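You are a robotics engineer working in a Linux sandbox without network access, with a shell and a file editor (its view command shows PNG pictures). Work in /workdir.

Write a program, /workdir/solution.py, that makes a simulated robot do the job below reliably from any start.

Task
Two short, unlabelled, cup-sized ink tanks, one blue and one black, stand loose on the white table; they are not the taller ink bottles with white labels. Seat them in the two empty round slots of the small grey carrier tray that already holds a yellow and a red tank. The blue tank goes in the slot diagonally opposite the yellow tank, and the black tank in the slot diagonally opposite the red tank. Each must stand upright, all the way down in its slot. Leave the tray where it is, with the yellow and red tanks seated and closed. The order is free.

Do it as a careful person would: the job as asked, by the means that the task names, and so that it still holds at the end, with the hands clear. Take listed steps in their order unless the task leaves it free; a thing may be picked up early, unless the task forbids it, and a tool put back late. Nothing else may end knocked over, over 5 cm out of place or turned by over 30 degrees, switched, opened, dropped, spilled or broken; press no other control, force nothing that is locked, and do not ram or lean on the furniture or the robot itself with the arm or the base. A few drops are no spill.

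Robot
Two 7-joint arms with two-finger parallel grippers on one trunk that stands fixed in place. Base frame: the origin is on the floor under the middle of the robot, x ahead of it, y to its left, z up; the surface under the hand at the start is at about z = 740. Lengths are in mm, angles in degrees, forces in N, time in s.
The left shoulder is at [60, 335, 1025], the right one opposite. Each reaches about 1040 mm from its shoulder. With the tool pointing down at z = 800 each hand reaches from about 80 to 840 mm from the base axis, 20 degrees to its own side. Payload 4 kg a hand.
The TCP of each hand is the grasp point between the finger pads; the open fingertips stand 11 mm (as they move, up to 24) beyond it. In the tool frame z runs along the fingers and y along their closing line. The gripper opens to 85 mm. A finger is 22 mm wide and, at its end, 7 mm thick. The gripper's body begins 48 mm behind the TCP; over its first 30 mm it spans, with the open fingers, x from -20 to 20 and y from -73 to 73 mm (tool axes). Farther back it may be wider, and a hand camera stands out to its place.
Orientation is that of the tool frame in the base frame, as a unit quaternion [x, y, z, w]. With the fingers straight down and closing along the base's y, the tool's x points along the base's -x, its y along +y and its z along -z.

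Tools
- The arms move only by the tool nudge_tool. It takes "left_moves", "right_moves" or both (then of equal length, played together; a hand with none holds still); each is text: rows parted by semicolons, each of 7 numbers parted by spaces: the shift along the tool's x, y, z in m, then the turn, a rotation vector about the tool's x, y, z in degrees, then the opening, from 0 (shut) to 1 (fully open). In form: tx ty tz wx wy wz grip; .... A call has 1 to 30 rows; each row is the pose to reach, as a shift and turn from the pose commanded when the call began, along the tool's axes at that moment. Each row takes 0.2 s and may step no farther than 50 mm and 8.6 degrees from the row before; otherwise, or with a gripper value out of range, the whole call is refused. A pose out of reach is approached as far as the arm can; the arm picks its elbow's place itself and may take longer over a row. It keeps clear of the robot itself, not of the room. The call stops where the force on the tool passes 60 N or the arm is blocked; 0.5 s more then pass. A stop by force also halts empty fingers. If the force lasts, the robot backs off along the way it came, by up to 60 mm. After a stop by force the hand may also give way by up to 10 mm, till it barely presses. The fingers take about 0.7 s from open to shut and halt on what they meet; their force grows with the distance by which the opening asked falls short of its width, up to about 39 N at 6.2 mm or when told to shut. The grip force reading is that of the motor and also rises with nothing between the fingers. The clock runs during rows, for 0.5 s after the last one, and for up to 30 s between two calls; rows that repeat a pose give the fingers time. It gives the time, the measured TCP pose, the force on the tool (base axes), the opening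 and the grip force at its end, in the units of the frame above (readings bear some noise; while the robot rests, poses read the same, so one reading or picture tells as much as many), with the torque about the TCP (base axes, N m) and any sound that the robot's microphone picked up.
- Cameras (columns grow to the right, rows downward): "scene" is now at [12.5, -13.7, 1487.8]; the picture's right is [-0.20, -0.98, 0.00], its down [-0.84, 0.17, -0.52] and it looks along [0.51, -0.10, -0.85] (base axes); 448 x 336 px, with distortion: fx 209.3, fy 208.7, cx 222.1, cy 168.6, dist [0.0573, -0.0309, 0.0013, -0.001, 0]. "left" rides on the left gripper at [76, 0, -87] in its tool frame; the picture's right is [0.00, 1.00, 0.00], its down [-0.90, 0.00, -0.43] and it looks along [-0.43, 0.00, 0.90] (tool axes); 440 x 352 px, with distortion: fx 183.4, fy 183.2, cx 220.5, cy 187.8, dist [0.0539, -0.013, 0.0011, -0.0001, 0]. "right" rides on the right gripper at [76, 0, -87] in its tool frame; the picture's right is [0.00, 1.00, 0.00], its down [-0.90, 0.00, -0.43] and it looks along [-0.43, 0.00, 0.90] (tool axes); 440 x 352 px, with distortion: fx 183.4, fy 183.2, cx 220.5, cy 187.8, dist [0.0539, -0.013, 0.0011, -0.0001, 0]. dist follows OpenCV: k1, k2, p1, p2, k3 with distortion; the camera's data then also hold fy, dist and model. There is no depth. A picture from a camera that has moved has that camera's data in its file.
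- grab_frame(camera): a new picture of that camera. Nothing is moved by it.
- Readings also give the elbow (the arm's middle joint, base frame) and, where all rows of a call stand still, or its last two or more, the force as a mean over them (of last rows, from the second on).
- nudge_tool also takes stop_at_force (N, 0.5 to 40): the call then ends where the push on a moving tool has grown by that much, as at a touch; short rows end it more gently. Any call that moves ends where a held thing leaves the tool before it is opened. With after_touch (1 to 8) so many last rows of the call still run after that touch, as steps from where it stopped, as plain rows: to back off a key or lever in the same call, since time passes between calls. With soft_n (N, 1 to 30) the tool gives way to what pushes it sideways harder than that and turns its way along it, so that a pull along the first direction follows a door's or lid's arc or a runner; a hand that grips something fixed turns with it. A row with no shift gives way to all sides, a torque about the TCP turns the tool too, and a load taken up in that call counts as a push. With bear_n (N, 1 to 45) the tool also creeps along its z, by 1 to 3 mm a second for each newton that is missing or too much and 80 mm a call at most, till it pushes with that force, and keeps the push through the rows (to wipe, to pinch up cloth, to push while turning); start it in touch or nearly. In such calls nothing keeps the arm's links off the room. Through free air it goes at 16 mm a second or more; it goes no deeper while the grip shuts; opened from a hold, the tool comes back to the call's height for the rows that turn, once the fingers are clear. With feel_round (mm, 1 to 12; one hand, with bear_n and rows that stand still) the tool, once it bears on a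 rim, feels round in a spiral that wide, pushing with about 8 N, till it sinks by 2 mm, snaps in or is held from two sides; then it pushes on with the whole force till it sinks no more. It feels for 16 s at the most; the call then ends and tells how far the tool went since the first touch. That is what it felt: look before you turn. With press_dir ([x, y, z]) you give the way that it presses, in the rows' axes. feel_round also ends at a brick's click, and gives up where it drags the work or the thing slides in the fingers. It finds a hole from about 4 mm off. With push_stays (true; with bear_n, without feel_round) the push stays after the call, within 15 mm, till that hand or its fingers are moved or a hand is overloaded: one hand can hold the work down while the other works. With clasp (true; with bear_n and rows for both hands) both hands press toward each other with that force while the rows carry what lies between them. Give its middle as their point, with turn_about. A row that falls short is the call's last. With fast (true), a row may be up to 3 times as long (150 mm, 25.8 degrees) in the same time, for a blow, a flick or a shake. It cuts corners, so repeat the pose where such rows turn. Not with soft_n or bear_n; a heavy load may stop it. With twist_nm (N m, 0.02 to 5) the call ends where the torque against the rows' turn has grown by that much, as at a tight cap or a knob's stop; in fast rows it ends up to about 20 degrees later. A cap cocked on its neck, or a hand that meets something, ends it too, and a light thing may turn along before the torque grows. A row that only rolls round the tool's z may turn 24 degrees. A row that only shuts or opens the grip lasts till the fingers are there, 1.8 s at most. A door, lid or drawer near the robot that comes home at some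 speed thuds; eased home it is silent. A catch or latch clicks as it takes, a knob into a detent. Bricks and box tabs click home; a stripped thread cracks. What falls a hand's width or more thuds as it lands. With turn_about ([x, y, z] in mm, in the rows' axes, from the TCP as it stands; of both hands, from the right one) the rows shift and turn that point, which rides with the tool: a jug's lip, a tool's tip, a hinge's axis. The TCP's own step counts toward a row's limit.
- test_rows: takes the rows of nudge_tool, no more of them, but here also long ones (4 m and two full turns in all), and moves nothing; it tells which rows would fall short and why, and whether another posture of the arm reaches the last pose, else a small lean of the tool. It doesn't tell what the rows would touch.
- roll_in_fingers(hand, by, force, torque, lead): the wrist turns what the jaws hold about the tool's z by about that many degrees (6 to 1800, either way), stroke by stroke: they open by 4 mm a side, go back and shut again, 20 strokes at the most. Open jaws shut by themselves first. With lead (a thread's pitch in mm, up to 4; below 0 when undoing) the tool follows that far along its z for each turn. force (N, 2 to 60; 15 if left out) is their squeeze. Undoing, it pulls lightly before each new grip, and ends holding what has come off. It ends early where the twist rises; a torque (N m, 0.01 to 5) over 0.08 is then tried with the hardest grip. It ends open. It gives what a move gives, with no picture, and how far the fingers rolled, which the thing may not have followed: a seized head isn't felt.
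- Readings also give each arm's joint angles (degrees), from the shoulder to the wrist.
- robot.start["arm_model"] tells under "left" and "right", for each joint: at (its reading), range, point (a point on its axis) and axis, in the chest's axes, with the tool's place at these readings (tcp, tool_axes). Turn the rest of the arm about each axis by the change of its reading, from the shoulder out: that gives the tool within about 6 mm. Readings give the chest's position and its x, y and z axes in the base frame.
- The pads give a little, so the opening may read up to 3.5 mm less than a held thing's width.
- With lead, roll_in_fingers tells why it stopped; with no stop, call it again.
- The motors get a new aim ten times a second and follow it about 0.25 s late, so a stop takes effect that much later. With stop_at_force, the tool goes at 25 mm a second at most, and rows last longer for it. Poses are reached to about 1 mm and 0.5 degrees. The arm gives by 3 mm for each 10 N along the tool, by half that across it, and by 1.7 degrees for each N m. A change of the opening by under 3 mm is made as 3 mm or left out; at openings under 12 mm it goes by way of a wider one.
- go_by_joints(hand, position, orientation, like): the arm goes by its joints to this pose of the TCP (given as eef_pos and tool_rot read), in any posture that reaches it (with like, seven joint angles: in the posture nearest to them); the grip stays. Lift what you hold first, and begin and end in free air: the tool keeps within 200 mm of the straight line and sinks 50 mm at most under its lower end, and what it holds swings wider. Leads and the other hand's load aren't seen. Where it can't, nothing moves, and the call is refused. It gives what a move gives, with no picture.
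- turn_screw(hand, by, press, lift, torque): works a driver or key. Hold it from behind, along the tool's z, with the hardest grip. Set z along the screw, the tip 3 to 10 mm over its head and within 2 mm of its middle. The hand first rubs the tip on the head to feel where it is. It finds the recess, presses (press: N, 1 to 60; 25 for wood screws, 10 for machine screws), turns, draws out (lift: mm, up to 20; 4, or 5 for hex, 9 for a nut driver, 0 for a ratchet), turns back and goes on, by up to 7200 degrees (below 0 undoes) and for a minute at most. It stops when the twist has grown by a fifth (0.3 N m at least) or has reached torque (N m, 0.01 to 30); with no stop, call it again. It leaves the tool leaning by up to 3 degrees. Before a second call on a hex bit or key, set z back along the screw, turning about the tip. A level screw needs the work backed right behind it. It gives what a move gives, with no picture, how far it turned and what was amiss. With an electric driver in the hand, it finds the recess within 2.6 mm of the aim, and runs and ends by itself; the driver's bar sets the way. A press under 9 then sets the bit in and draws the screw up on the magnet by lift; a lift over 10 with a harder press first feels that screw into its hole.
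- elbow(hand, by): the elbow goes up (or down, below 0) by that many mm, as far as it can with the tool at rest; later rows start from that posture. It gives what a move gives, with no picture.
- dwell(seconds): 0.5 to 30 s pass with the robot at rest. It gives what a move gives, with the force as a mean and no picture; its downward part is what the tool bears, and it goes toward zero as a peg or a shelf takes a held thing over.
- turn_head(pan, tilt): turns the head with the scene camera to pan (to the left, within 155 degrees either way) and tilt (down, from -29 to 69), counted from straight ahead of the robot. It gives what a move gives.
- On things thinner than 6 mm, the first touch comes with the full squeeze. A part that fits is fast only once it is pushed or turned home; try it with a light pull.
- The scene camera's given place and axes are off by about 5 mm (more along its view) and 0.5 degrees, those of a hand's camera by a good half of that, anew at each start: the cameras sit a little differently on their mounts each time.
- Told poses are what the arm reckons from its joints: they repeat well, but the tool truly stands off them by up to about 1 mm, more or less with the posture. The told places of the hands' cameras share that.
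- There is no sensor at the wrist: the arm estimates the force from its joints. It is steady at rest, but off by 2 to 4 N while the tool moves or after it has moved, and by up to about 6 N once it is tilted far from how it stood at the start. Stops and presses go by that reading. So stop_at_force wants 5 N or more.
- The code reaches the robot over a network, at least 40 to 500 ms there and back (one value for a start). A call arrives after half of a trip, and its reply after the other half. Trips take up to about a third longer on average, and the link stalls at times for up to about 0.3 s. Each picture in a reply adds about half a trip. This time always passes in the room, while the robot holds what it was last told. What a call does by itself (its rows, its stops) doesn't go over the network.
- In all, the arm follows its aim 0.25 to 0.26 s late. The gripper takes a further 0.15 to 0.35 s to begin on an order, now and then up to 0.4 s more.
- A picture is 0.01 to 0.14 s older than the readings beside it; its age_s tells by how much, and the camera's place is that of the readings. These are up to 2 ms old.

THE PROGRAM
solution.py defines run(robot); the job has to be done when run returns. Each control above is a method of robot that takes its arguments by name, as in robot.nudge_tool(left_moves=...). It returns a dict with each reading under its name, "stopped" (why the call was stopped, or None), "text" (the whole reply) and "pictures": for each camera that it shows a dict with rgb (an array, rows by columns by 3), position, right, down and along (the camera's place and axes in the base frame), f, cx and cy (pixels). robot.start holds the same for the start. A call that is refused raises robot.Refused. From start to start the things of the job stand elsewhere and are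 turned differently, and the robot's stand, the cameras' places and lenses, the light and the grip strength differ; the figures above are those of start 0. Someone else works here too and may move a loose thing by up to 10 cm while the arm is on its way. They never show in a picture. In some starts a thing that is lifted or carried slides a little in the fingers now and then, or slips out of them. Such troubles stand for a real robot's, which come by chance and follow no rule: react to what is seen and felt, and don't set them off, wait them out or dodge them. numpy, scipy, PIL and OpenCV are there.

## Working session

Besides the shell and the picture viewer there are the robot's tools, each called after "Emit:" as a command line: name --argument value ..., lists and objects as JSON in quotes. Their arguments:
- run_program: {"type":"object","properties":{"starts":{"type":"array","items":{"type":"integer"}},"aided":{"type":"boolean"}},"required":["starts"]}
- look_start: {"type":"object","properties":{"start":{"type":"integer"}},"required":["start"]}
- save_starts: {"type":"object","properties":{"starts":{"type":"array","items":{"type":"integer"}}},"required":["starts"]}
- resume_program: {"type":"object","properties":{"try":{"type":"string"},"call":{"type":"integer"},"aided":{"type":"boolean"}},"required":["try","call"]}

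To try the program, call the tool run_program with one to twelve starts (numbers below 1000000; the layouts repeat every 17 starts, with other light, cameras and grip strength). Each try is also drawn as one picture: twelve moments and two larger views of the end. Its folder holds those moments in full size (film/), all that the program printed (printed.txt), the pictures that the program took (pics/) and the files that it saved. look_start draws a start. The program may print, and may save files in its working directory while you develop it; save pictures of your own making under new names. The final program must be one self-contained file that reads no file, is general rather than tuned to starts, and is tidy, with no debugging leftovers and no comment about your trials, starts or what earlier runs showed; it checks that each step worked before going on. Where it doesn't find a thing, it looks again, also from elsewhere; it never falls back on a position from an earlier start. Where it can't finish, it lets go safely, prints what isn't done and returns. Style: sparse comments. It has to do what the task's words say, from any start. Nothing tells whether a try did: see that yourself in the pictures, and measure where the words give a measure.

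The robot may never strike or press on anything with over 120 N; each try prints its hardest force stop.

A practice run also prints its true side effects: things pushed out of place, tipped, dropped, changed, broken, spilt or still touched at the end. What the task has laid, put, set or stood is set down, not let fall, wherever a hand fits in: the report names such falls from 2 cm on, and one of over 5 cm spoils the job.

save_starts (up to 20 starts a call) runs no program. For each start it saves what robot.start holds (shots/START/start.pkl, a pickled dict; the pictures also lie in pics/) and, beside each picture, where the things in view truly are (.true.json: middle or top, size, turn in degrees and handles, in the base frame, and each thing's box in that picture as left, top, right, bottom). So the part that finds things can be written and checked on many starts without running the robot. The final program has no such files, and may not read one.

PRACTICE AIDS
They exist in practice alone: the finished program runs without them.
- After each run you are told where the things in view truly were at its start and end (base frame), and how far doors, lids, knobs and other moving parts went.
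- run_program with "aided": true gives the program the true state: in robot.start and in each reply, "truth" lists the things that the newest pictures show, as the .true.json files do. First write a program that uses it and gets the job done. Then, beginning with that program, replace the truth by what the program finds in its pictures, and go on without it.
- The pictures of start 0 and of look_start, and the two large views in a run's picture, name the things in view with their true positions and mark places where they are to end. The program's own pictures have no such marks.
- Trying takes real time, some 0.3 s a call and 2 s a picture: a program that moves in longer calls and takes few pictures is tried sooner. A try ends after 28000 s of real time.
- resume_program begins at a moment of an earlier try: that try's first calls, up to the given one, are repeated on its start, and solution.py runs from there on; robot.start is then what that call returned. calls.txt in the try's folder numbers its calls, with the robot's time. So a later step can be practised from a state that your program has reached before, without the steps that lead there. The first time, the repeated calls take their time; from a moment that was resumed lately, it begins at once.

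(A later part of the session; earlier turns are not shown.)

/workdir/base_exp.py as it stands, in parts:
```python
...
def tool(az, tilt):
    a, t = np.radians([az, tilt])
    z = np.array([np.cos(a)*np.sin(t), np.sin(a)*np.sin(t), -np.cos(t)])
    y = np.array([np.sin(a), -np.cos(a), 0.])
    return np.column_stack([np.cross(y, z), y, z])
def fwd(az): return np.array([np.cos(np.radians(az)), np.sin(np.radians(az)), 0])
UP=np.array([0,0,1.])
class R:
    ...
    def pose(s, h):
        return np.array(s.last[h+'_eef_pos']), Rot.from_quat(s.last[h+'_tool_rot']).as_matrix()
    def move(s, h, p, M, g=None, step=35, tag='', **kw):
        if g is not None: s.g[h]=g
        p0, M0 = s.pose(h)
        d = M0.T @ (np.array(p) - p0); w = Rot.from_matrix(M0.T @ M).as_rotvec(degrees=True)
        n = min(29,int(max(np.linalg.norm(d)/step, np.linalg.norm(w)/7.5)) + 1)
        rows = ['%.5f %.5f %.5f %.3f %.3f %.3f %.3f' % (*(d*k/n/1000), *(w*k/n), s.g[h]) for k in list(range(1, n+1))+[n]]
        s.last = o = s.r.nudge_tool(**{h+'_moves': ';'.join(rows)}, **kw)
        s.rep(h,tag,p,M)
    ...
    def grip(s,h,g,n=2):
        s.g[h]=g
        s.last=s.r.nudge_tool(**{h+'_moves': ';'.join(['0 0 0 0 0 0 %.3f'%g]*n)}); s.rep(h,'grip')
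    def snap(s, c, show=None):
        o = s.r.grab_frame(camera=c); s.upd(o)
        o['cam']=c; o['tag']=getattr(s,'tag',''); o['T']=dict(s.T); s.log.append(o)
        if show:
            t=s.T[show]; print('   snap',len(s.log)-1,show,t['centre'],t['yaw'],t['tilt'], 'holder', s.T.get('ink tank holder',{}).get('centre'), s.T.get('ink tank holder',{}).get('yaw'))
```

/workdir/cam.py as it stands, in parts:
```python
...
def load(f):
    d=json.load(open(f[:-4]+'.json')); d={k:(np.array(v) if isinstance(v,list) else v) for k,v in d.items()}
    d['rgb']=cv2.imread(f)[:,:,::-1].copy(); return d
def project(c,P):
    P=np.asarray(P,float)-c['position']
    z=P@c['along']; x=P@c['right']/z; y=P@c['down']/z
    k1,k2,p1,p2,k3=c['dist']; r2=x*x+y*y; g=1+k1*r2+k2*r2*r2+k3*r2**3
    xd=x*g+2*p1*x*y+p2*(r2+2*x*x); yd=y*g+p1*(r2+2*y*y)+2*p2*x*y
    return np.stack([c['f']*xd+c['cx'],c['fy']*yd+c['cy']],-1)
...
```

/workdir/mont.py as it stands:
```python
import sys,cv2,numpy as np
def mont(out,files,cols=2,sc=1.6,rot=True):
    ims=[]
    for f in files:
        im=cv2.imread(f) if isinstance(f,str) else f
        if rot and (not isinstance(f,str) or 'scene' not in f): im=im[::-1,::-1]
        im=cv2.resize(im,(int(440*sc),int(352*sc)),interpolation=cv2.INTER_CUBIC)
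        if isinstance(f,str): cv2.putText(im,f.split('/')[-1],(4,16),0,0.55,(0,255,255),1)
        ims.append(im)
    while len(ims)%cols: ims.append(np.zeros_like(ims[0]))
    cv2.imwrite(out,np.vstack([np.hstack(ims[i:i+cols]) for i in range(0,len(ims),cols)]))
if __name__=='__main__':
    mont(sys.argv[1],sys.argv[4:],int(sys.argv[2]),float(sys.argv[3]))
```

```bash
cd /workdir; sed -e 's/\["[a-z]* joints.*//' -e 's/array//g' -e 's/F \[.*q/q/' -e 's/err ([^)]*)[^)]*))//' runs/006_start5/full.txt | cut -c1-150; grep -h "out of reach\|stopped" runs/006*/full.txt | cut -c1-300; python - <<'E'
import pickle,cv2
from mont import mont
L=pickle.load(open('runs/006_start13/log.pkl','rb'))
g=lambda i:list(L[i]['pictures'].values())[0]['rgb'][:,:,::-1]
mont('m1.png',[g(i) for i in range(18) if i not in (4,6)],4,1.0,rot=False)
E
```

```text
 3.2 [ 450.7  260.3 1029.3]  q [ -7.  15. -21.  94.   6.  73.  74.] None 
 6.4 [ 449.9 -259.9 1030.3]  q [-10.  15. -26.  94.   7.  73.  73.] None 
sv 9.9 [ 449.9  259.5 1001.1]  q [ -1.   0. -16. 121.  11.  34. -23.] None 
sv 13.5 [ 449.8 -259.6 1000.3]  q [ -5.   1. -19. 121.  11.  34. -23.] None 
sv 15.3 [599.3 219.8 999.3]  q [  5.  21. -14.  96.  19.  41. -29.] None 
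sv 17.1 [ 600.  -219.3  999. ]  q [  3.  21. -17.  96.  21.  41. -31.] None 
sv 19.9 [ 380.4  480.6 1019.5]  q [-35.  -5.   3. 122. -22.  45.  52.] None 
sv 22.1 [ 518.6   19.9 1000.3]  q [ 36.  28. -16.  85.  33.  55. -65.] None 
tray 25.3 [739.9 -99.  899.4]  q [ 10.  49. -22.  68.  31.  44. -30.] None 
tray 26.8 [ 809.  -100.3  879.7]  q [  5.  55. -25.  66.  34.  30. -19.] None 
tray 28.6 [ 780.1 -139.7  870.2]  q [-22.  63. -53.  78.  39.  20.  17.] None 
tray 30.0 [823.9 -93.4 865.7]  q [-14.  68. -53.  65.  38.  26.  19.] None 
 31.6 [ 759.5 -140.8  919.5]  q [-24.  58. -56.  81.  37.  23.  16.] None 
sealed black ink tank 34.4 [ 667.2 -132.5  902.1]  q [ 20.  34.   3. 110.  11.  -9. -11.] None 
sealed black ink tank 35.8 [ 734.  -111.2  902.5]  q [ 17.  40.  -1.  96.  12.  -1. -11.] None 
sealed black ink tank 37.2 [ 733.9 -110.9  853.5]  q [ 19.  45.   2.  97.  11.  -7. -11.] None 
sealed black ink tank 38.6 [ 733.7 -110.5  793.1]  q [ 20.  52.   3.  98.  10. -15. -11.] None 
 40.3 [ 732.9 -110.5  923.6]  q [ 17.  38.  -1.  95.  11.   2. -10.] None 
 42.9 [ 449.6 -259.8  999. ]  q [ 26.  -0.  10. 122.  12.  34. -23.] None 
sealed cyan ink tank 45.7 [709.4 255.1 903.4]  q [  1.  35.  -8. 106. -28.  -7.  30.] None 
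sealed cyan ink tank 47.1 [778.8 246.9 902.9]  q [  6.  42.  -1.  93. -29.   0.  30.] None 
sealed cyan ink tank 48.5 [779.2 247.1 853.2]  q [  3.  47.  -6.  94. -27.  -6.  30.] None 
sealed cyan ink tank 50.0 [779.4 247.1 793.3]  q [ -0.  54. -11.  94. -23. -14.  30.] None 
 51.6 [778.4 246.7 923.1]  q [  8.  40.   3.  92. -28.   4.  28.] None 
 54.7 [ 381.5  481.8 1019.9]  q [-23.  -5.  15. 122. -20.  45.  50.] None 
```

View /workdir/m1.png

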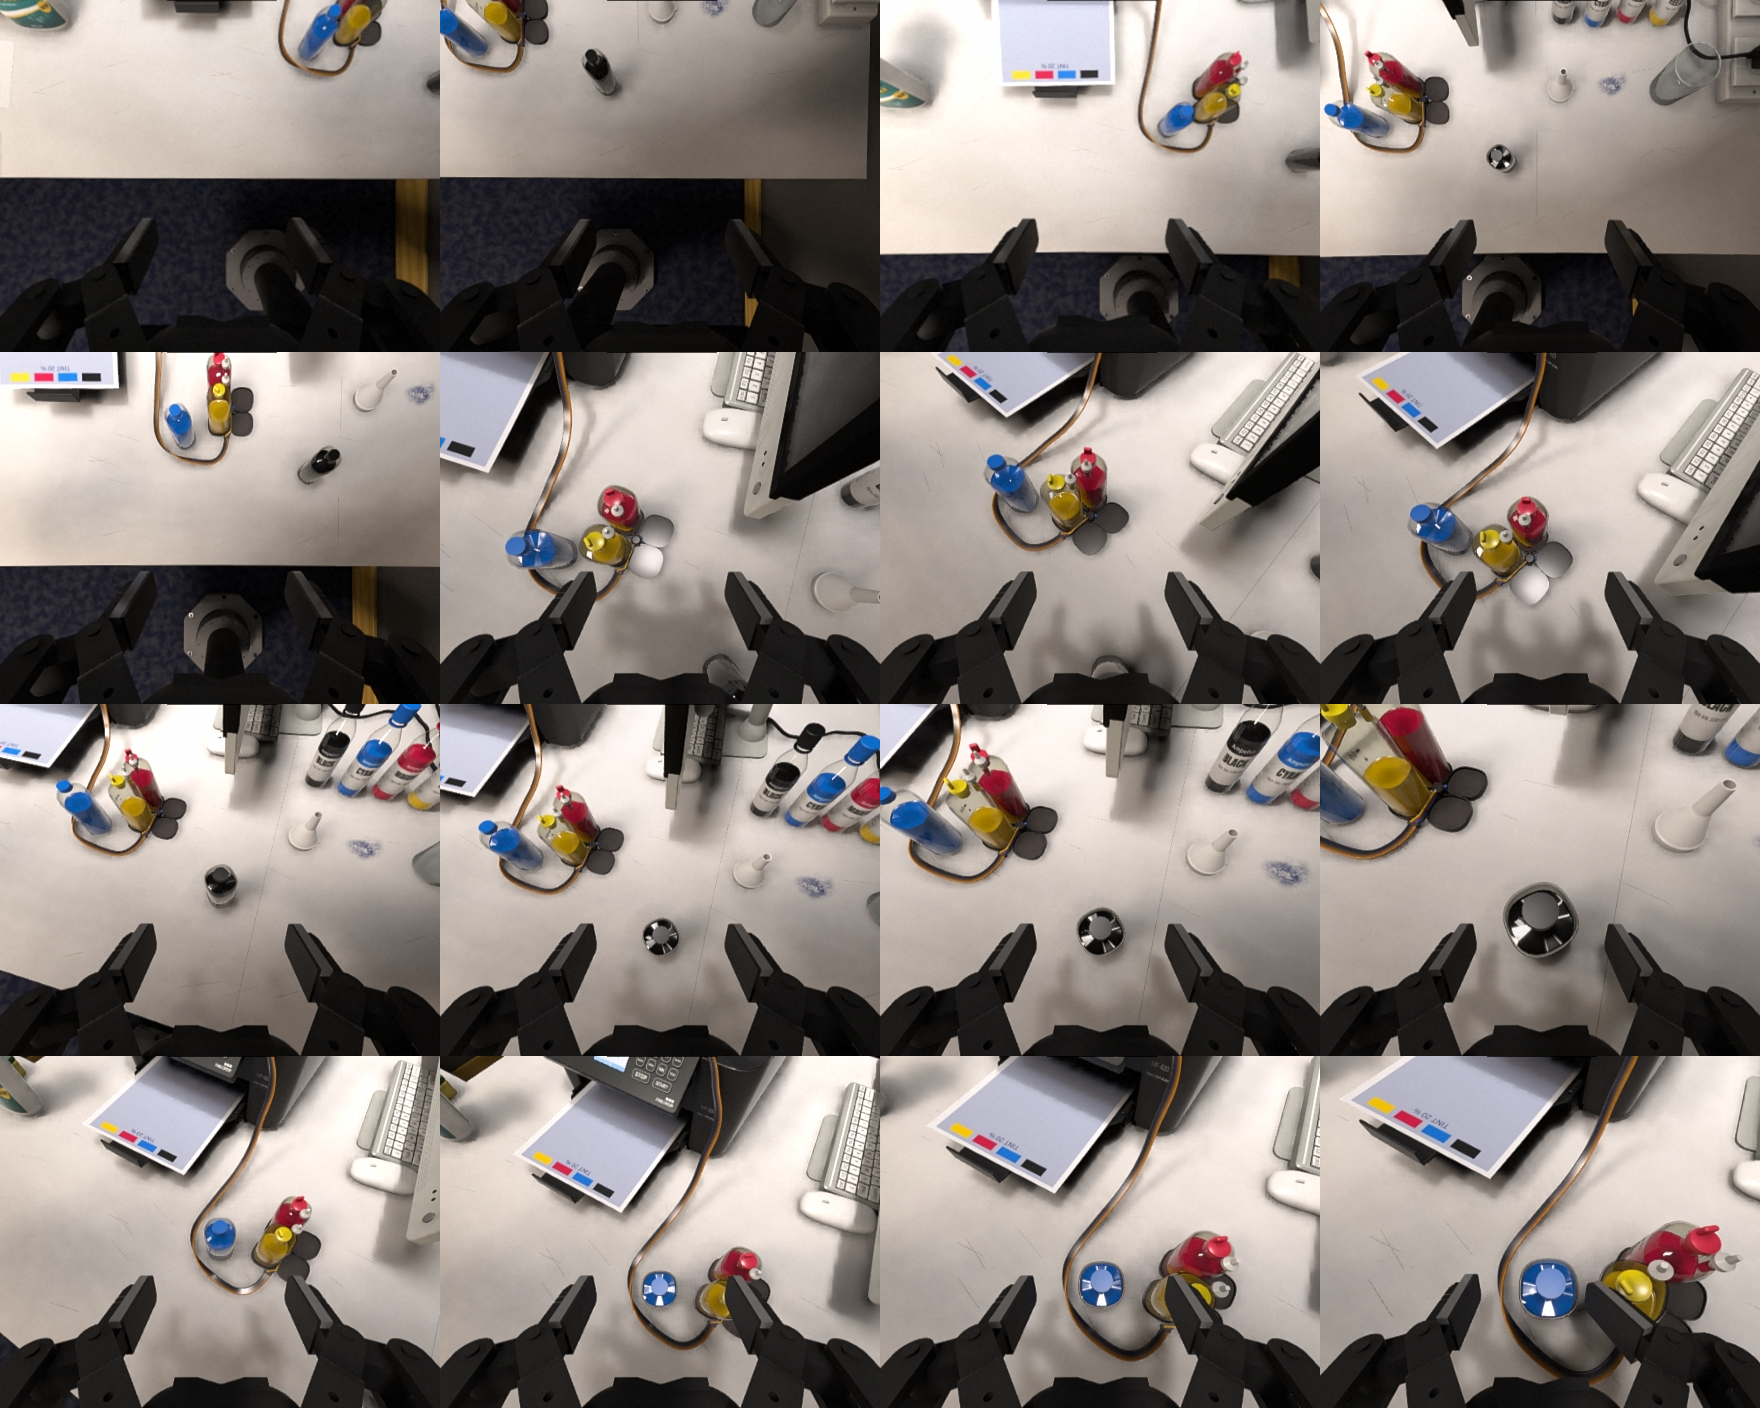

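```bash
cd /workdir; python - <<'E'
import pickle,cv2
from cam import *
rows=[]
for s in (5,13,16):
    L=pickle.load(open(f'runs/006_start{s}/log.pkl','rb'))
    ims=[]
    for o in L[10:18]:
        c=list(o['pictures'].values())[0]; t=o['T'][o['tag']]; p=np.array(t['centre']); 
        u=project(c,p+[0,0,5]); k=np.linalg.norm(p-c['position'])/183
        hw=42/k
        A=np.array([[2*hw/220,0,u[0]-hw],[0,2*hw/220,u[1]-hw]])
        ims.append(cv2.warpAffine(c['rgb'],A,(220,220),flags=cv2.INTER_CUBIC|cv2.WARP_INVERSE_MAP)[:,:,::-1])
    rows.append(np.hstack(ims))
cv2.imwrite('m1.png',np.vstack(rows))
E
```

```text
(no output)
```

View /workdir/m1.png

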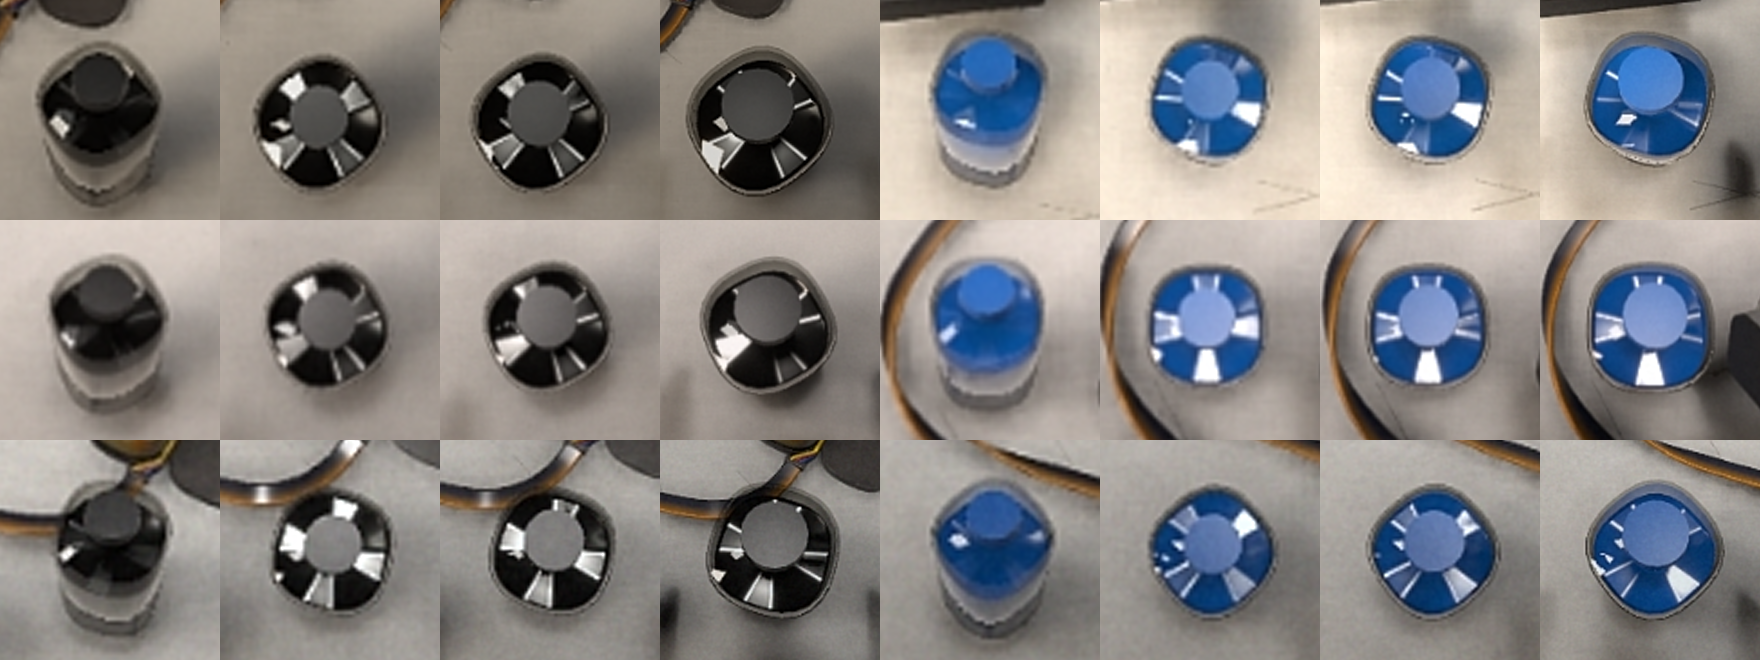

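```bash
cd /workdir; python - <<'E'
import pickle,cv2,numpy as np
from scipy.spatial.transform import Rotation as Rot
from cam import *
np.set_printoptions(precision=2,suppress=True)
ims=[]
for s in (5,13,16):
    L=pickle.load(open(f'runs/006_start{s}/log.pkl','rb'))
    for o in L[0:10:3]+L[1:2]:
        h=o['cam'];c=o['pictures'][h];p=np.array(o[h+'_eef_pos']);M=Rot.from_quat(o[h+'_tool_rot']).as_matrix()
        print(s,h,M.T@(c['position']-p),(M.T@np.array([c['right'],c['down'],c['along']]).T).T.ravel()*100,c['f'],c['cx'],c['cy'],o[h+'_grip_width'])
    o=L[11];h='right';c=o['pictures'][h];p=np.array(o[h+'_eef_pos']);M=Rot.from_quat(o[h+'_tool_rot']).as_matrix()
    im=cv2.resize((255*(c['rgb'][200:310,90:350,::-1]/255.)**.6).astype(np.uint8),None,fx=5,fy=5,interpolation=cv2.INTER_CUBIC)
    for x in (-11,11):
        for y in (-42.6,42.6,-49.6,49.6):
            for z in (11,-26):
                u=(project(c,p+M@[x,y,z])-[90,200]+.5)*5; cv2.circle(im,tuple(int(v) for v in u),3,(0,0,255),-1)
    ims.append(im)
cv2.imwrite('m1.png',np.vstack(ims[:2]))
print([k for k in o])
E
```

```text
Traceback (most recent call last):
  File "<stdin>", line 9, in <module>
KeyError: 'left_eef_pos'
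```

View /workdir/m1.png

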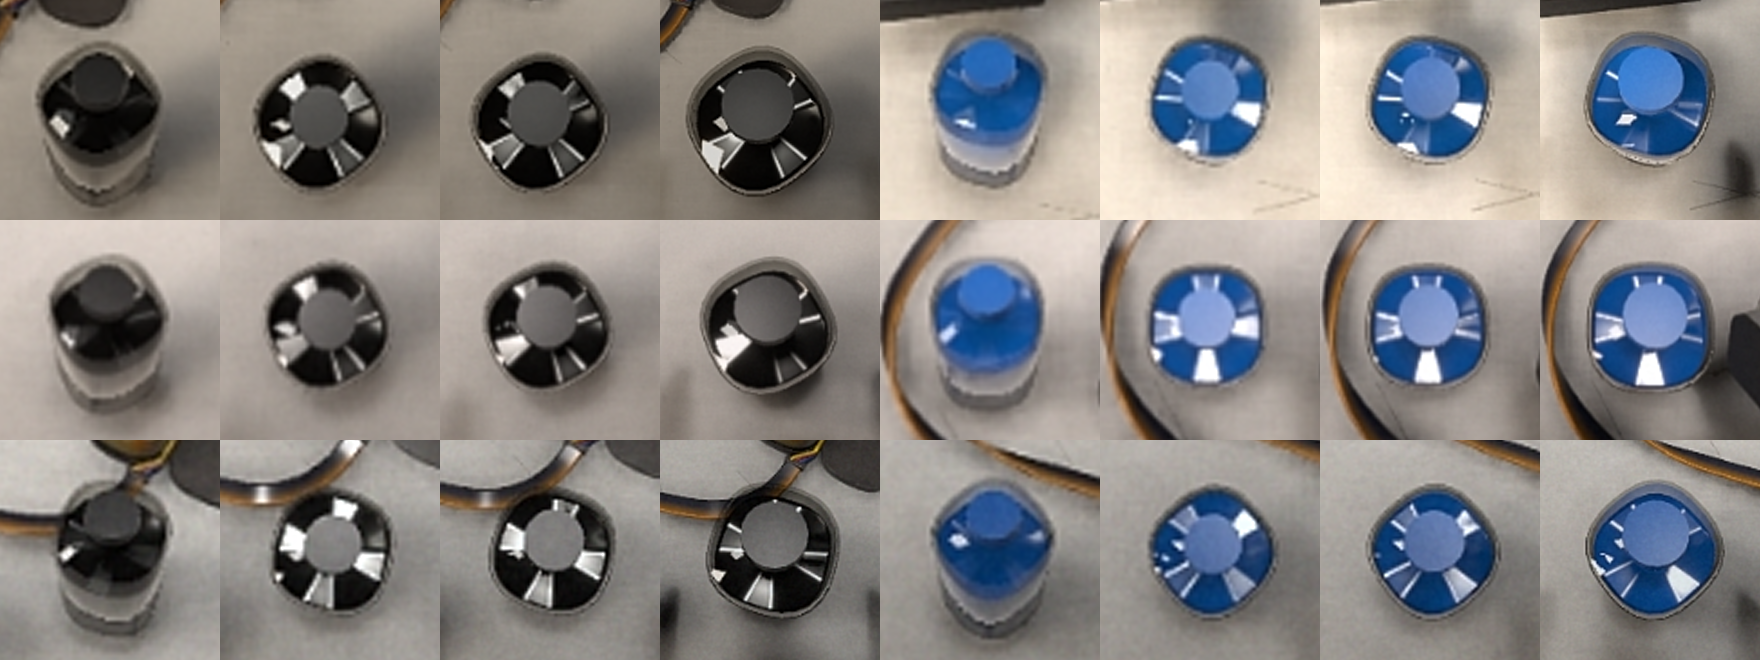

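```bash
cd /workdir; python - <<'E'
import pickle,cv2,numpy as np
from scipy.spatial.transform import Rotation as Rot
from cam import *
np.set_printoptions(precision=2,suppress=True)
for s in range(0,17,3):
    o=pickle.load(open(f'shots/{s}/start.pkl','rb'))
    for h in ('left','right'):
        c=o['pictures'][h];p=np.array(o[h+'_eef_pos']);M=Rot.from_quat(o[h+'_tool_rot']).as_matrix()
        print(s,h,M.T@(c['position']-p),(M.T@np.array([c['right'],c['along']]).T).T.ravel()*100,c['f'],c['cx'],c['cy'],c['dist'][:2],o[h+'_grip_width'])
L=pickle.load(open(f'runs/006_start5/log.pkl','rb'));print(L[0].keys(),L[0]['text'])
E
```

```text
0 left [ 76.43  -0.1  -86.75] [  0.25 100.    -0.09 -43.04   0.19  90.26] 183.4 220.5 187.8 [ 0.05 -0.01] 85.2
0 right [ 75.13   1.05 -84.95] [  0.25 100.    -0.03 -43.01   0.13  90.28] 183.4 220.5 187.8 [ 0.05 -0.01] 85.2
3 left [ 76.2   -0.25 -86.9 ] [  0.1  100.     0.03 -43.14   0.02  90.21] 183.4 220.5 187.8 [ 0.05 -0.01] 85.0
3 right [ 77.3   -0.33 -85.  ] [ -0.14 100.     0.09 -43.1   -0.15  90.23] 183.4 220.5 187.8 [ 0.05 -0.01] 85.0
6 left [ 76.4   -0.15 -86.7 ] [  0.04 100.    -0.17 -43.18   0.18  90.2 ] 183.4 220.5 187.8 [ 0.05 -0.01] 85.2
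6 right [ 77.53   0.36 -84.86] [  0.05 100.    -0.18 -43.16   0.18  90.21] 183.4 220.5 187.8 [ 0.05 -0.01] 85.2
9 left [ 76.33  -0.07 -86.55] [ -0.15 100.    -0.16 -42.91   0.07  90.34] 183.4 220.5 187.8 [ 0.05 -0.01] 85.2
9 right [ 77.6  -1.  -84.6] [ -0.12 100.    -0.12 -43.07   0.06  90.26] 183.4 220.5 187.8 [ 0.05 -0.01] 85.2
12 left [ 76.6  -0.3 -86.5] [ -0.07 100.    -0.07 -42.98   0.04  90.29] 183.4 220.5 187.8 [ 0.05 -0.01] 85.1
12 right [ 76.66  -1.08 -84.5 ] [ -0.01 100.    -0.02 -42.96   0.01  90.3 ] 183.4 220.5 187.8 [ 0.05 -0.01] 85.1
15 left [ 76.47   0.   -86.45] [  0.01 100.    -0.23 -43.07   0.21  90.24] 183.4 220.5 187.8 [ 0.05 -0.01] 85.1
15 right [ 76.5    1.05 -85.3 ] [  0.09 100.    -0.06 -42.95   0.1   90.3 ] 183.4 220.5 187.8 [ 0.05 -0.01] 85.1
dict_keys(['stopped', 'text', 'taken', 'truth', 'pictures', 'cam', 'tag', 'T']) taken
```

```bash
cd /workdir
sed -i "s/o\['T'\]=dict(s.T);/o['T']=dict(s.T); o['last']={k:v for k,v in s.last.items() if k not in ('pictures','truth','text')};/" base_exp.py
cat base_exp.py > solution.py; cat >> solution.py <<'E'
import sys
def run(robot):
    r = R(robot); so=sys.stdout; sys.stdout=open('full.txt','w')
    rng=np.random.default_rng(int(robot.start['pictures']['scene']['rgb'].sum()))
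    def go(h,p,az,t,tag,**k):
        r.move(h,p,tool(az,t),step=45,tag=tag,**k); r.tag=tag
        if tag: r.snap(h)
    def survey(pre):
        go('right',[400,-260,1000],0,45,pre+'sv'); go('left',[400,260,1000],0,45,pre+'sv')
        go('left',[570,220,1000],0,40,pre+'sv'); go('right',[570,-220,1000],0,40,pre+'sv')
        go('left',[400,480,1020],0,40,pre+'sv'); go('right',[480,20,1000],0,40,pre+'sv')
    go('left',[450,260,1030],-90,0,''); go('right',[450,-260,1030],90,0,'')
    survey('')
    b=np.array(r.T['black tank seat']['top']); tray=b+[22.5,22.25,0]; tray[2]=0
    go('right',tray+[-120,-20,880],0,45,'tray')
    go('right',tray+[-110,-110,900],45,45,'tray')
    go('right',tray+[-75,-75,865],45,45,'tray')
    go('right',tray+[-90,-90,920],45,45,'')
    names=('sealed black ink tank','sealed cyan ink tank')
    for name in names:
        t=r.T[name]; c=np.array(t['centre']); c[2]=793
        h='left' if c[1]>200 else 'right'
        if h=='left': go('right',[450,-260,1000],0,25,'')
        az=np.degrees(np.arctan2(c[1]+(335 if h=='right' else -335),c[0]-60))
        p=c-15*fwd(az)
        go(h,p+UP*110-fwd(az)*70,az,45,name); go(h,p+UP*80,az,45,name)
        if all(np.linalg.norm((c-q)[:2])>130 for q in [tray]+[np.array(r.T[n]['centre']) for n in names if n!=name]):
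            go(h,p,az,45,name); r.grip(h,0); r.tag='held'+name; r.snap(h)
            go(h,p+UP*25,az,45,'held'+name); r.move(h,p+UP,tool(az,45),step=10); r.grip(h,1)
            go(h,p+UP*80,az,45,''); r.grip(h,0)
            d=fwd(rng.uniform(-110,110) if c[0]<tray[0]-180 else rng.uniform(90,270)); q=c+UP*45-12*fwd(az)
            go(h,q-d*45+UP*40,az,45,''); go(h,q-d*45,az,45,''); r.move(h,q+d*45,tool(az,45),step=40); go(h,q+d*45+UP*60,az,45,'',g=1)
            r.tag='x'; r.snap(h); c=np.array(r.T[name]['centre'])
            if c[2]>700:
                c[2]=0; go(h,c+UP*880-fwd(az)*80,az,45,'ly'+name); go(h,c+UP*870-fwd(az)*20,az,40,'ly'+name)
        go(h,r.pose(h)[0]*[1,1,0]+UP*930,az,45,'')
        if h=='left': go('left',[380,480,1020],0,25,'')
    survey('ly')
    pickle.dump(r.log, open('log.pkl', 'wb')); sys.stdout=so
E
```

```text
(no output)
```

Emit:
run_program --starts '[18,19,21,23,25,26,28,31]' --aided true

```text
start 18: the program ran to its end; ended at 105 s after 81 calls; force stops 0; side effects: none; picture: runs/007_start18/film.png
truly, at the start (base frame, mm): sealed cyan ink tank middle [543.0, 117.0, 782.0], turned -86.0 degrees; cyan tank seat top [822.0, -72.0, 743.0], turned -90.0 degrees; sealed black ink tank middle [665.0, -137.0, 782.0], turned 23.0 degrees; black tank seat top [777.0, -72.0, 743.0], turned -90.0 degrees; ink tube middle [826.0, 98.0, 821.0]; yellow tank stopper middle [777.0, -28.0, 825.0], turned -90.0 degrees; yellow ink tank middle [777.0, -28.0, 782.0], turned -90.0 degrees
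truly, at the end (base frame, mm): sealed cyan ink tank middle [594.0, 151.0, 782.0], turned -85.0 degrees; cyan tank seat top [822.0, -72.0, 743.0], turned -90.0 degrees; sealed black ink tank middle [613.0, -161.0, 759.0], turned -86.0 degrees; black tank seat top [777.0, -72.0, 743.0], turned -90.0 degrees; yellow tank stopper middle [777.0, -28.0, 825.0], turned -90.0 degrees; air filter middle [789.0, -38.0, 830.0], turned -90.0 degrees; yellow ink tank middle [777.0, -28.0, 782.0], turned -90.0 degrees; air filter middle [811.0, -38.0, 830.0], turned -90.0 degrees; magenta tank stopper middle [823.0, -28.0, 825.0], turned -90.0 degrees; ink tube middle [826.0, 98.0, 821.0]; magenta ink tank middle [823.0, -28.0, 782.0], turned -90.0 degrees; ink tank holder middle [800.0, -50.0, 746.0], turned -90.0 degrees; spray bottle trigger middle [805.0, 586.0, 965.0], turned to -0.0 degrees (shut 0.0, open 20.0); index card middle [700.0, 650.0, 740.0], turned -5.0 degrees
truly, parts that move: control panel turns from 0 (shut) to 72 (open) degrees: 57 at the start, 57 to 57 on the way, 57 at the end; spray bottle trigger turns from 0 (shut) to 20 (open) degrees: -0 at the start, -0 to -0 on the way, -0 at the end; stop key slides from 0 (shut) to 1 (open) mm: -0 at the start, -0 to -0 on the way, -0 at the end; start key slides from 0 (shut) to 1 (open) mm: -0 at the start, -0 to -0 on the way, -0 at the end; scan key slides from 0 (shut) to 1 (open) mm: -0 at the start, -0 to -0 on the way, -0 at the end; back key slides from 0 (shut) to 1 (open) mm: -0 at the start, -0 to -0 on the way, -0 at the end; menu key slides from 0 (shut) to 1 (open) mm: -0 at the start, -0 to -0 on the way, -0 at the end; computer power button slides from 0 (shut) to 2 (open) mm: -0 at the start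, -0 to -0 on the way, -0 at the end

start 19: the program ran to its end; ended at 100 s after 81 calls; force stops 0; side effects: none; picture: runs/007_start19/film.png
truly, at the start (base frame, mm): sealed cyan ink tank middle [677.0, -65.0, 782.0], turned 76.0 degrees; cyan tank seat top [823.0, -22.0, 743.0], turned -90.0 degrees; sealed black ink tank middle [519.0, -179.0, 782.0], turned -82.0 degrees; black tank seat top [778.0, -22.0, 743.0], turned -90.0 degrees
truly, at the end (base frame, mm): sealed cyan ink tank middle [637.0, -19.0, 782.0], turned 46.0 degrees; cyan tank seat top [823.0, -22.0, 743.0], turned -90.0 degrees; sealed black ink tank middle [521.0, -121.0, 782.0], turned -92.0 degrees; black tank seat top [778.0, -22.0, 743.0], turned -90.0 degrees; yellow tank stopper middle [777.0, 22.0, 825.0], turned -90.0 degrees; air filter middle [789.0, 12.0, 830.0], turned -90.0 degrees; yellow ink tank middle [777.0, 22.0, 782.0], turned -90.0 degrees; air filter middle [811.0, 12.0, 830.0], turned -90.0 degrees; magenta tank stopper middle [823.0, 22.0, 825.0], turned -90.0 degrees; magenta ink tank middle [823.0, 22.0, 782.0], turned -90.0 degrees; ink tube middle [826.0, 148.0, 821.0]; ink tank holder middle [800.0, 0.0, 746.0], turned -90.0 degrees; spray bottle trigger middle [805.0, 636.0, 965.0], turned to -0.0 degrees (shut 0.0, open 20.0)
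truly, parts that move: control panel turns from 0 (shut) to 72 (open) degrees: 57 at the start, 57 to 57 on the way, 57 at the end; start key slides from 0 (shut) to 1 (open) mm: -0 at the start, -0 to -0 on the way, -0 at the end; stop key slides from 0 (shut) to 1 (open) mm: -0 at the start, -0 to -0 on the way, -0 at the end; feed key slides from 0 (shut) to 1 (open) mm: -0 at the start, -0 to -0 on the way, -0 at the end; ink key slides from 0 (shut) to 1 (open) mm: -0 at the start, -0 to -0 on the way, -0 at the end; computer power button slides from 0 (shut) to 2 (open) mm: -0 at the start, -0 to -0 on the way, -0 at the end; spray bottle trigger turns from 0 (shut) to 20 (open) degrees: -0 at the start, -0 to -0 on the way, -0 at the end; mouse button slides from 0 (shut) to 1 (open) mm: -0 at the start, -0 to -0 on the way, -0 at the end

start 21: the program ran to its end; ended at 61 s after 43 calls; force stops 0; side effects: none; picture: runs/007_start21/film.png
truly, at the start (base frame, mm): sealed cyan ink tank middle [531.0, -9.0, 782.0], turned -131.0 degrees; cyan tank seat top [773.0, -22.0, 743.0], turned -90.0 degrees; sealed black ink tank middle [573.0, 61.0, 782.0], turned 136.0 degrees; black tank seat top [728.0, -22.0, 743.0], turned -90.0 degrees; ink tube middle [776.0, 148.0, 821.0]; magenta tank stopper middle [773.0, 22.0, 825.0], turned -90.0 degrees; yellow ink tank middle [727.0, 22.0, 782.0], turned -90.0 degrees; magenta ink tank middle [773.0, 22.0, 782.0], turned -90.0 degrees; ink tank holder middle [750.0, 0.0, 746.0], turned -90.0 degrees
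truly, at the end (base frame, mm): sealed cyan ink tank middle [531.0, -9.0, 782.0], turned -131.0 degrees; cyan tank seat top [773.0, -22.0, 743.0], turned -90.0 degrees; sealed black ink tank middle [573.0, 61.0, 782.0], turned 136.0 degrees; black tank seat top [728.0, -22.0, 743.0], turned -90.0 degrees; yellow tank stopper middle [727.0, 22.0, 825.0], turned -90.0 degrees; air filter middle [739.0, 12.0, 830.0], turned -90.0 degrees; air filter middle [761.0, 12.0, 830.0], turned -90.0 degrees; yellow ink tank middle [727.0, 22.0, 782.0], turned -90.0 degrees; magenta tank stopper middle [773.0, 22.0, 825.0], turned -90.0 degrees; magenta ink tank middle [773.0, 22.0, 782.0], turned -90.0 degrees; ink tube middle [776.0, 148.0, 821.0]; ink tank holder middle [750.0, 0.0, 746.0], turned -90.0 degrees; spray bottle trigger middle [755.0, 637.0, 965.0], turned to -0.0 degrees (shut 0.0, open 20.0); spray bottle middle [755.0, 600.0, 875.0], turned -90.0 degrees; index card middle [650.0, 700.0, 740.0], turned -5.0 degrees
truly, parts that move: start key slides from 0 (shut) to 1 (open) mm: -0 at the start, -0 to -0 on the way, -0 at the end; stop key slides from 0 (shut) to 1 (open) mm: -0 at the start, -0 to -0 on the way, -0 at the end; ink key slides from 0 (shut) to 1 (open) mm: -0 at the start, -0 to -0 on the way, -0 at the end; menu key slides from 0 (shut) to 1 (open) mm: -0 at the start, -0 to -0 on the way, -0 at the end; feed key slides from 0 (shut) to 1 (open) mm: -0 at the start, -0 to -0 on the way, -0 at the end; computer power button slides from 0 (shut) to 2 (open) mm: -0 at the start, -0 to -0 on the way, -0 at the end; spray bottle trigger turns from 0 (shut) to 20 (open) degrees: -0 at the start, -0 to -0 on the way, -0 at the end; mouse button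 slides from 0 (shut) to 1 (open) mm: -0 at the start, -0 to -0 on the way, -0 at the end

start 23: the program ran to its end; ended at 83 s after 64 calls; force stops 0; side effects: none; picture: runs/007_start23/film.png
truly, at the start (base frame, mm): sealed cyan ink tank middle [682.0, 395.0, 782.0], turned 177.0 degrees; cyan tank seat top [873.0, 28.0, 743.0], turned -90.0 degrees; sealed black ink tank middle [757.0, -26.0, 782.0], turned -139.0 degrees; black tank seat top [828.0, 28.0, 743.0], turned -90.0 degrees
truly, at the end (base frame, mm): sealed cyan ink tank middle [665.0, 458.0, 782.0], turned 153.0 degrees; cyan tank seat top [873.0, 28.0, 743.0], turned -90.0 degrees; sealed black ink tank middle [757.0, -26.0, 782.0], turned -139.0 degrees; black tank seat top [828.0, 28.0, 743.0], turned -90.0 degrees; yellow tank stopper middle [827.0, 72.0, 825.0], turned -90.0 degrees; air filter middle [839.0, 62.0, 830.0], turned -90.0 degrees; yellow ink tank middle [827.0, 72.0, 782.0], turned -90.0 degrees; air filter middle [861.0, 62.0, 830.0], turned -90.0 degrees; magenta tank stopper middle [873.0, 72.0, 825.0], turned -90.0 degrees
truly, parts that move: computer power button slides from 0 (shut) to 2 (open) mm: -0 at the start, -0 to -0 on the way, -0 at the end; mouse button slides from 0 (shut) to 1 (open) mm: -0 at the start, -0 to -0 on the way, -0 at the end; control panel turns from 0 (shut) to 72 (open) degrees: 57 at the start, 57 to 57 on the way, 57 at the end; output tray slides from 0 (shut) to 160 (open) mm: 160 at the start, 160 to 160 on the way, 160 at the end

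start 25: the program ran to its end; ended at 95 s after 81 calls; force stops 0; side effects: none; picture: runs/007_start25/film.png
truly, at the start (base frame, mm): sealed cyan ink tank middle [474.0, 114.0, 782.0], turned -33.0 degrees; cyan tank seat top [772.0, -72.0, 743.0], turned -90.0 degrees; sealed black ink tank middle [649.0, -351.0, 782.0], turned 146.0 degrees; black tank seat top [727.0, -72.0, 743.0], turned -90.0 degrees; yellow tank stopper middle [727.0, -28.0, 825.0], turned -90.0 degrees; air filter middle [739.0, -38.0, 830.0], turned -90.0 degrees; ink tube middle [776.0, 98.0, 821.0]; magenta tank stopper middle [773.0, -28.0, 825.0], turned -90.0 degrees; yellow ink tank middle [727.0, -28.0, 782.0], turned -90.0 degrees
truly, at the end (base frame, mm): sealed cyan ink tank middle [466.0, 48.0, 782.0], turned -28.0 degrees; cyan tank seat top [772.0, -72.0, 743.0], turned -90.0 degrees; sealed black ink tank middle [621.0, -289.0, 782.0], turned 146.0 degrees; black tank seat top [727.0, -72.0, 743.0], turned -90.0 degrees; yellow tank stopper middle [727.0, -28.0, 825.0], turned -90.0 degrees; air filter middle [739.0, -38.0, 830.0], turned -90.0 degrees; air filter middle [761.0, -38.0, 830.0], turned -90.0 degrees; yellow ink tank middle [727.0, -28.0, 782.0], turned -90.0 degrees; magenta tank stopper middle [773.0, -28.0, 825.0], turned -90.0 degrees; ink tube middle [776.0, 98.0, 821.0]; magenta ink tank middle [773.0, -28.0, 782.0], turned -90.0 degrees; spray bottle trigger middle [755.0, 587.0, 965.0], turned to -0.0 degrees (shut 0.0, open 20.0); ink tank holder middle [750.0, -50.0, 746.0], turned -90.0 degrees; spray bottle middle [755.0, 550.0, 875.0], turned -90.0 degrees; index card middle [650.0, 650.0, 740.0], turned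 -5.0 degrees; computer power button middle [828.0, -156.0, 826.0], slid to -0.0 (shut 0.0, open 2.0)
truly, parts that move: stop key slides from 0 (shut) to 1 (open) mm: -0 at the start, -0 to -0 on the way, -0 at the end; start key slides from 0 (shut) to 1 (open) mm: -0 at the start, -0 to -0 on the way, -0 at the end; scan key slides from 0 (shut) to 1 (open) mm: -0 at the start, -0 to -0 on the way, -0 at the end; control panel turns from 0 (shut) to 72 (open) degrees: 57 at the start, 57 to 57 on the way, 57 at the end; back key slides from 0 (shut) to 1 (open) mm: -0 at the start, -0 to -0 on the way, -0 at the end; menu key slides from 0 (shut) to 1 (open) mm: -0 at the start, -0 to -0 on the way, -0 at the end; ink key slides from 0 (shut) to 1 (open) mm: -0 at the start, -0 to -0 on the way, -0 at the end; computer power button slides from 0 (shut) to 2 (open) mm: -0 at the start, -0 to -0 on the way, -0 at the end

start 26: the program ran to its end; ended at 94 s after 62 calls; force stops 0; side effects: none; picture: runs/007_start26/film.png
truly, at the start (base frame, mm): sealed cyan ink tank middle [591.0, 126.0, 782.0], turned 129.0 degrees; cyan tank seat top [872.0, -22.0, 743.0], turned -90.0 degrees; sealed black ink tank middle [756.0, 51.0, 782.0], turned 23.0 degrees; black tank seat top [827.0, -22.0, 743.0], turned -90.0 degrees
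truly, at the end (base frame, mm): sealed cyan ink tank middle [636.0, 159.0, 759.0], turned 127.0 degrees; cyan tank seat top [872.0, -22.0, 743.0], turned -90.0 degrees; sealed black ink tank middle [756.0, 51.0, 782.0], turned 23.0 degrees; black tank seat top [827.0, -22.0, 743.0], turned -90.0 degrees; yellow tank stopper middle [827.0, 22.0, 825.0], turned -90.0 degrees; air filter middle [839.0, 12.0, 830.0], turned -90.0 degrees; yellow ink tank middle [827.0, 22.0, 782.0], turned -90.0 degrees; air filter middle [861.0, 12.0, 830.0], turned -90.0 degrees; magenta tank stopper middle [873.0, 22.0, 825.0], turned -90.0 degrees
truly, parts that move: computer power button slides from 0 (shut) to 2 (open) mm: -0 at the start, -0 to -0 on the way, -0 at the end; mouse button slides from 0 (shut) to 1 (open) mm: -0 at the start, -0 to -0 on the way, -0 at the end; control panel turns from 0 (shut) to 72 (open) degrees: 57 at the start, 57 to 57 on the way, 57 at the end; output tray slides from 0 (shut) to 160 (open) mm: 160 at the start, 160 to 160 on the way, 160 at the end

start 28: the program ran to its end; ended at 101 s after 81 calls; force stops 0; side effects: none; picture: runs/007_start28/film.png
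truly, at the start (base frame, mm): sealed cyan ink tank middle [623.0, 115.0, 782.0], turned 17.0 degrees; cyan tank seat top [872.0, -72.0, 743.0], turned -90.0 degrees; sealed black ink tank middle [630.0, -277.0, 782.0], turned -90.0 degrees; black tank seat top [827.0, -72.0, 743.0], turned -90.0 degrees
truly, at the end (base frame, mm): sealed cyan ink tank middle [642.0, 61.0, 759.0], turned 18.0 degrees; cyan tank seat top [872.0, -72.0, 743.0], turned -90.0 degrees; sealed black ink tank middle [626.0, -216.0, 759.0], turned 29.0 degrees; black tank seat top [827.0, -72.0, 743.0], turned -90.0 degrees; yellow tank stopper middle [827.0, -28.0, 825.0], turned -90.0 degrees; air filter middle [839.0, -38.0, 830.0], turned -90.0 degrees; yellow ink tank middle [827.0, -28.0, 782.0], turned -90.0 degrees; air filter middle [861.0, -38.0, 830.0], turned -90.0 degrees; magenta tank stopper middle [873.0, -28.0, 825.0], turned -90.0 degrees; ink tube middle [876.0, 98.0, 821.0]
truly, parts that move: computer power button slides from 0 (shut) to 2 (open) mm: -0 at the start, -0 to -0 on the way, -0 at the end; mouse button slides from 0 (shut) to 1 (open) mm: -0 at the start, -0 to -0 on the way, -0 at the end; control panel turns from 0 (shut) to 72 (open) degrees: 57 at the start, 57 to 57 on the way, 57 at the end; output tray slides from 0 (shut) to 160 (open) mm: 160 at the start, 160 to 160 on the way, 160 at the end

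start 31: the program ran to its end; ended at 117 s after 81 calls; force stops 0; side effects: none; picture: runs/007_start31/film.png
truly, at the start (base frame, mm): sealed cyan ink tank middle [616.0, 147.0, 782.0], turned 138.0 degrees; cyan tank seat top [873.0, -22.0, 743.0], turned -90.0 degrees; sealed black ink tank middle [652.0, -284.0, 782.0], turned -140.0 degrees; black tank seat top [828.0, -22.0, 743.0], turned -90.0 degrees
truly, at the end (base frame, mm): sealed cyan ink tank middle [665.0, 110.0, 782.0], turned 157.0 degrees; cyan tank seat top [873.0, -22.0, 743.0], turned -90.0 degrees; sealed black ink tank middle [662.0, -345.0, 782.0], turned -114.0 degrees; black tank seat top [828.0, -22.0, 743.0], turned -90.0 degrees; yellow tank stopper middle [827.0, 22.0, 825.0], turned -90.0 degrees; air filter middle [839.0, 12.0, 830.0], turned -90.0 degrees; yellow ink tank middle [827.0, 22.0, 782.0], turned -90.0 degrees; air filter middle [861.0, 12.0, 830.0], turned -90.0 degrees; magenta tank stopper middle [873.0, 22.0, 825.0], turned -90.0 degrees
truly, parts that move: computer power button slides from 0 (shut) to 2 (open) mm: -0 at the start, -0 to -0 on the way, -0 at the end; mouse button slides from 0 (shut) to 1 (open) mm: -0 at the start, -0 to -0 on the way, -0 at the end; output tray slides from 0 (shut) to 160 (open) mm: 160 at the start, 160 to 160 on the way, 160 at the end; control panel turns from 0 (shut) to 72 (open) degrees: 57 at the start, 57 to 57 on the way, 57 at the end
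```

```bash
cd /workdir
python - <<'E'
import pickle,cv2,numpy as np
from mont import mont
from scipy.spatial.transform import Rotation as Rot
np.set_printoptions(precision=2,suppress=True)
L=pickle.load(open('runs/007_start28/log.pkl','rb'))
print([(i,o['tag'][:14]) for i,o in enumerate(L)])
for o in L[:12:2]:
    h=o['cam'];c=o['pictures'][h];p=np.array(o['last'][h+'_eef_pos']);M=Rot.from_quat(o['last'][h+'_tool_rot']).as_matrix()
    print(h,M.T@(c['position']-p),(M.T@np.array([c['right'],c['along']]).T).T.ravel()*100)
g=lambda i:list(L[i]['pictures'].values())[0]['rgb'][:,:,::-1]
mont('m1.png',[g(i) for i in (0,1,2,3,6,8,12,15,16,23,24,30)],4,.9,rot=False)
E
```

```text
[(0, 'sv'), (1, 'sv'), (2, 'sv'), (3, 'sv'), (4, 'sv'), (5, 'sv'), (6, 'tray'), (7, 'tray'), (8, 'tray'), (9, 'sealed black i'), (10, 'sealed black i'), (11, 'sealed black i'), (12, 'heldsealed bla'), (13, 'heldsealed bla'), (14, 'x'), (15, 'lysealed black'), (16, 'lysealed black'), (17, 'sealed cyan in'), (18, 'sealed cyan in'), (19, 'sealed cyan in'), (20, 'heldsealed cya'), (21, 'heldsealed cya'), (22, 'x'), (23, 'lysealed cyan '), (24, 'lysealed cyan '), (25, 'lysv'), (26, 'lysv'), (27, 'lysv'), (28, 'lysv'), (29, 'lysv'), (30, 'lysv')]
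right [ 74.71  -0.64 -86.2 ] [  0.14 100.    -0.11 -43.16   0.16  90.2 ]
left [ 76.06   0.12 -86.97] [  0.12 100.    -0.2  -42.93   0.24  90.32]
left [ 76.52   0.25 -86.55] [  0.04 100.     0.06 -43.15  -0.04  90.22]
right [ 74.87  -1.07 -86.56] [  0.18 100.    -0.19 -42.93   0.24  90.32]
right [ 75.89  -1.13 -85.7 ] [  0.26 100.     0.1  -43.01   0.02  90.28]
right [ 74.79  -0.55 -86.49] [  0.08 100.    -0.15 -42.9    0.16  90.33]
```

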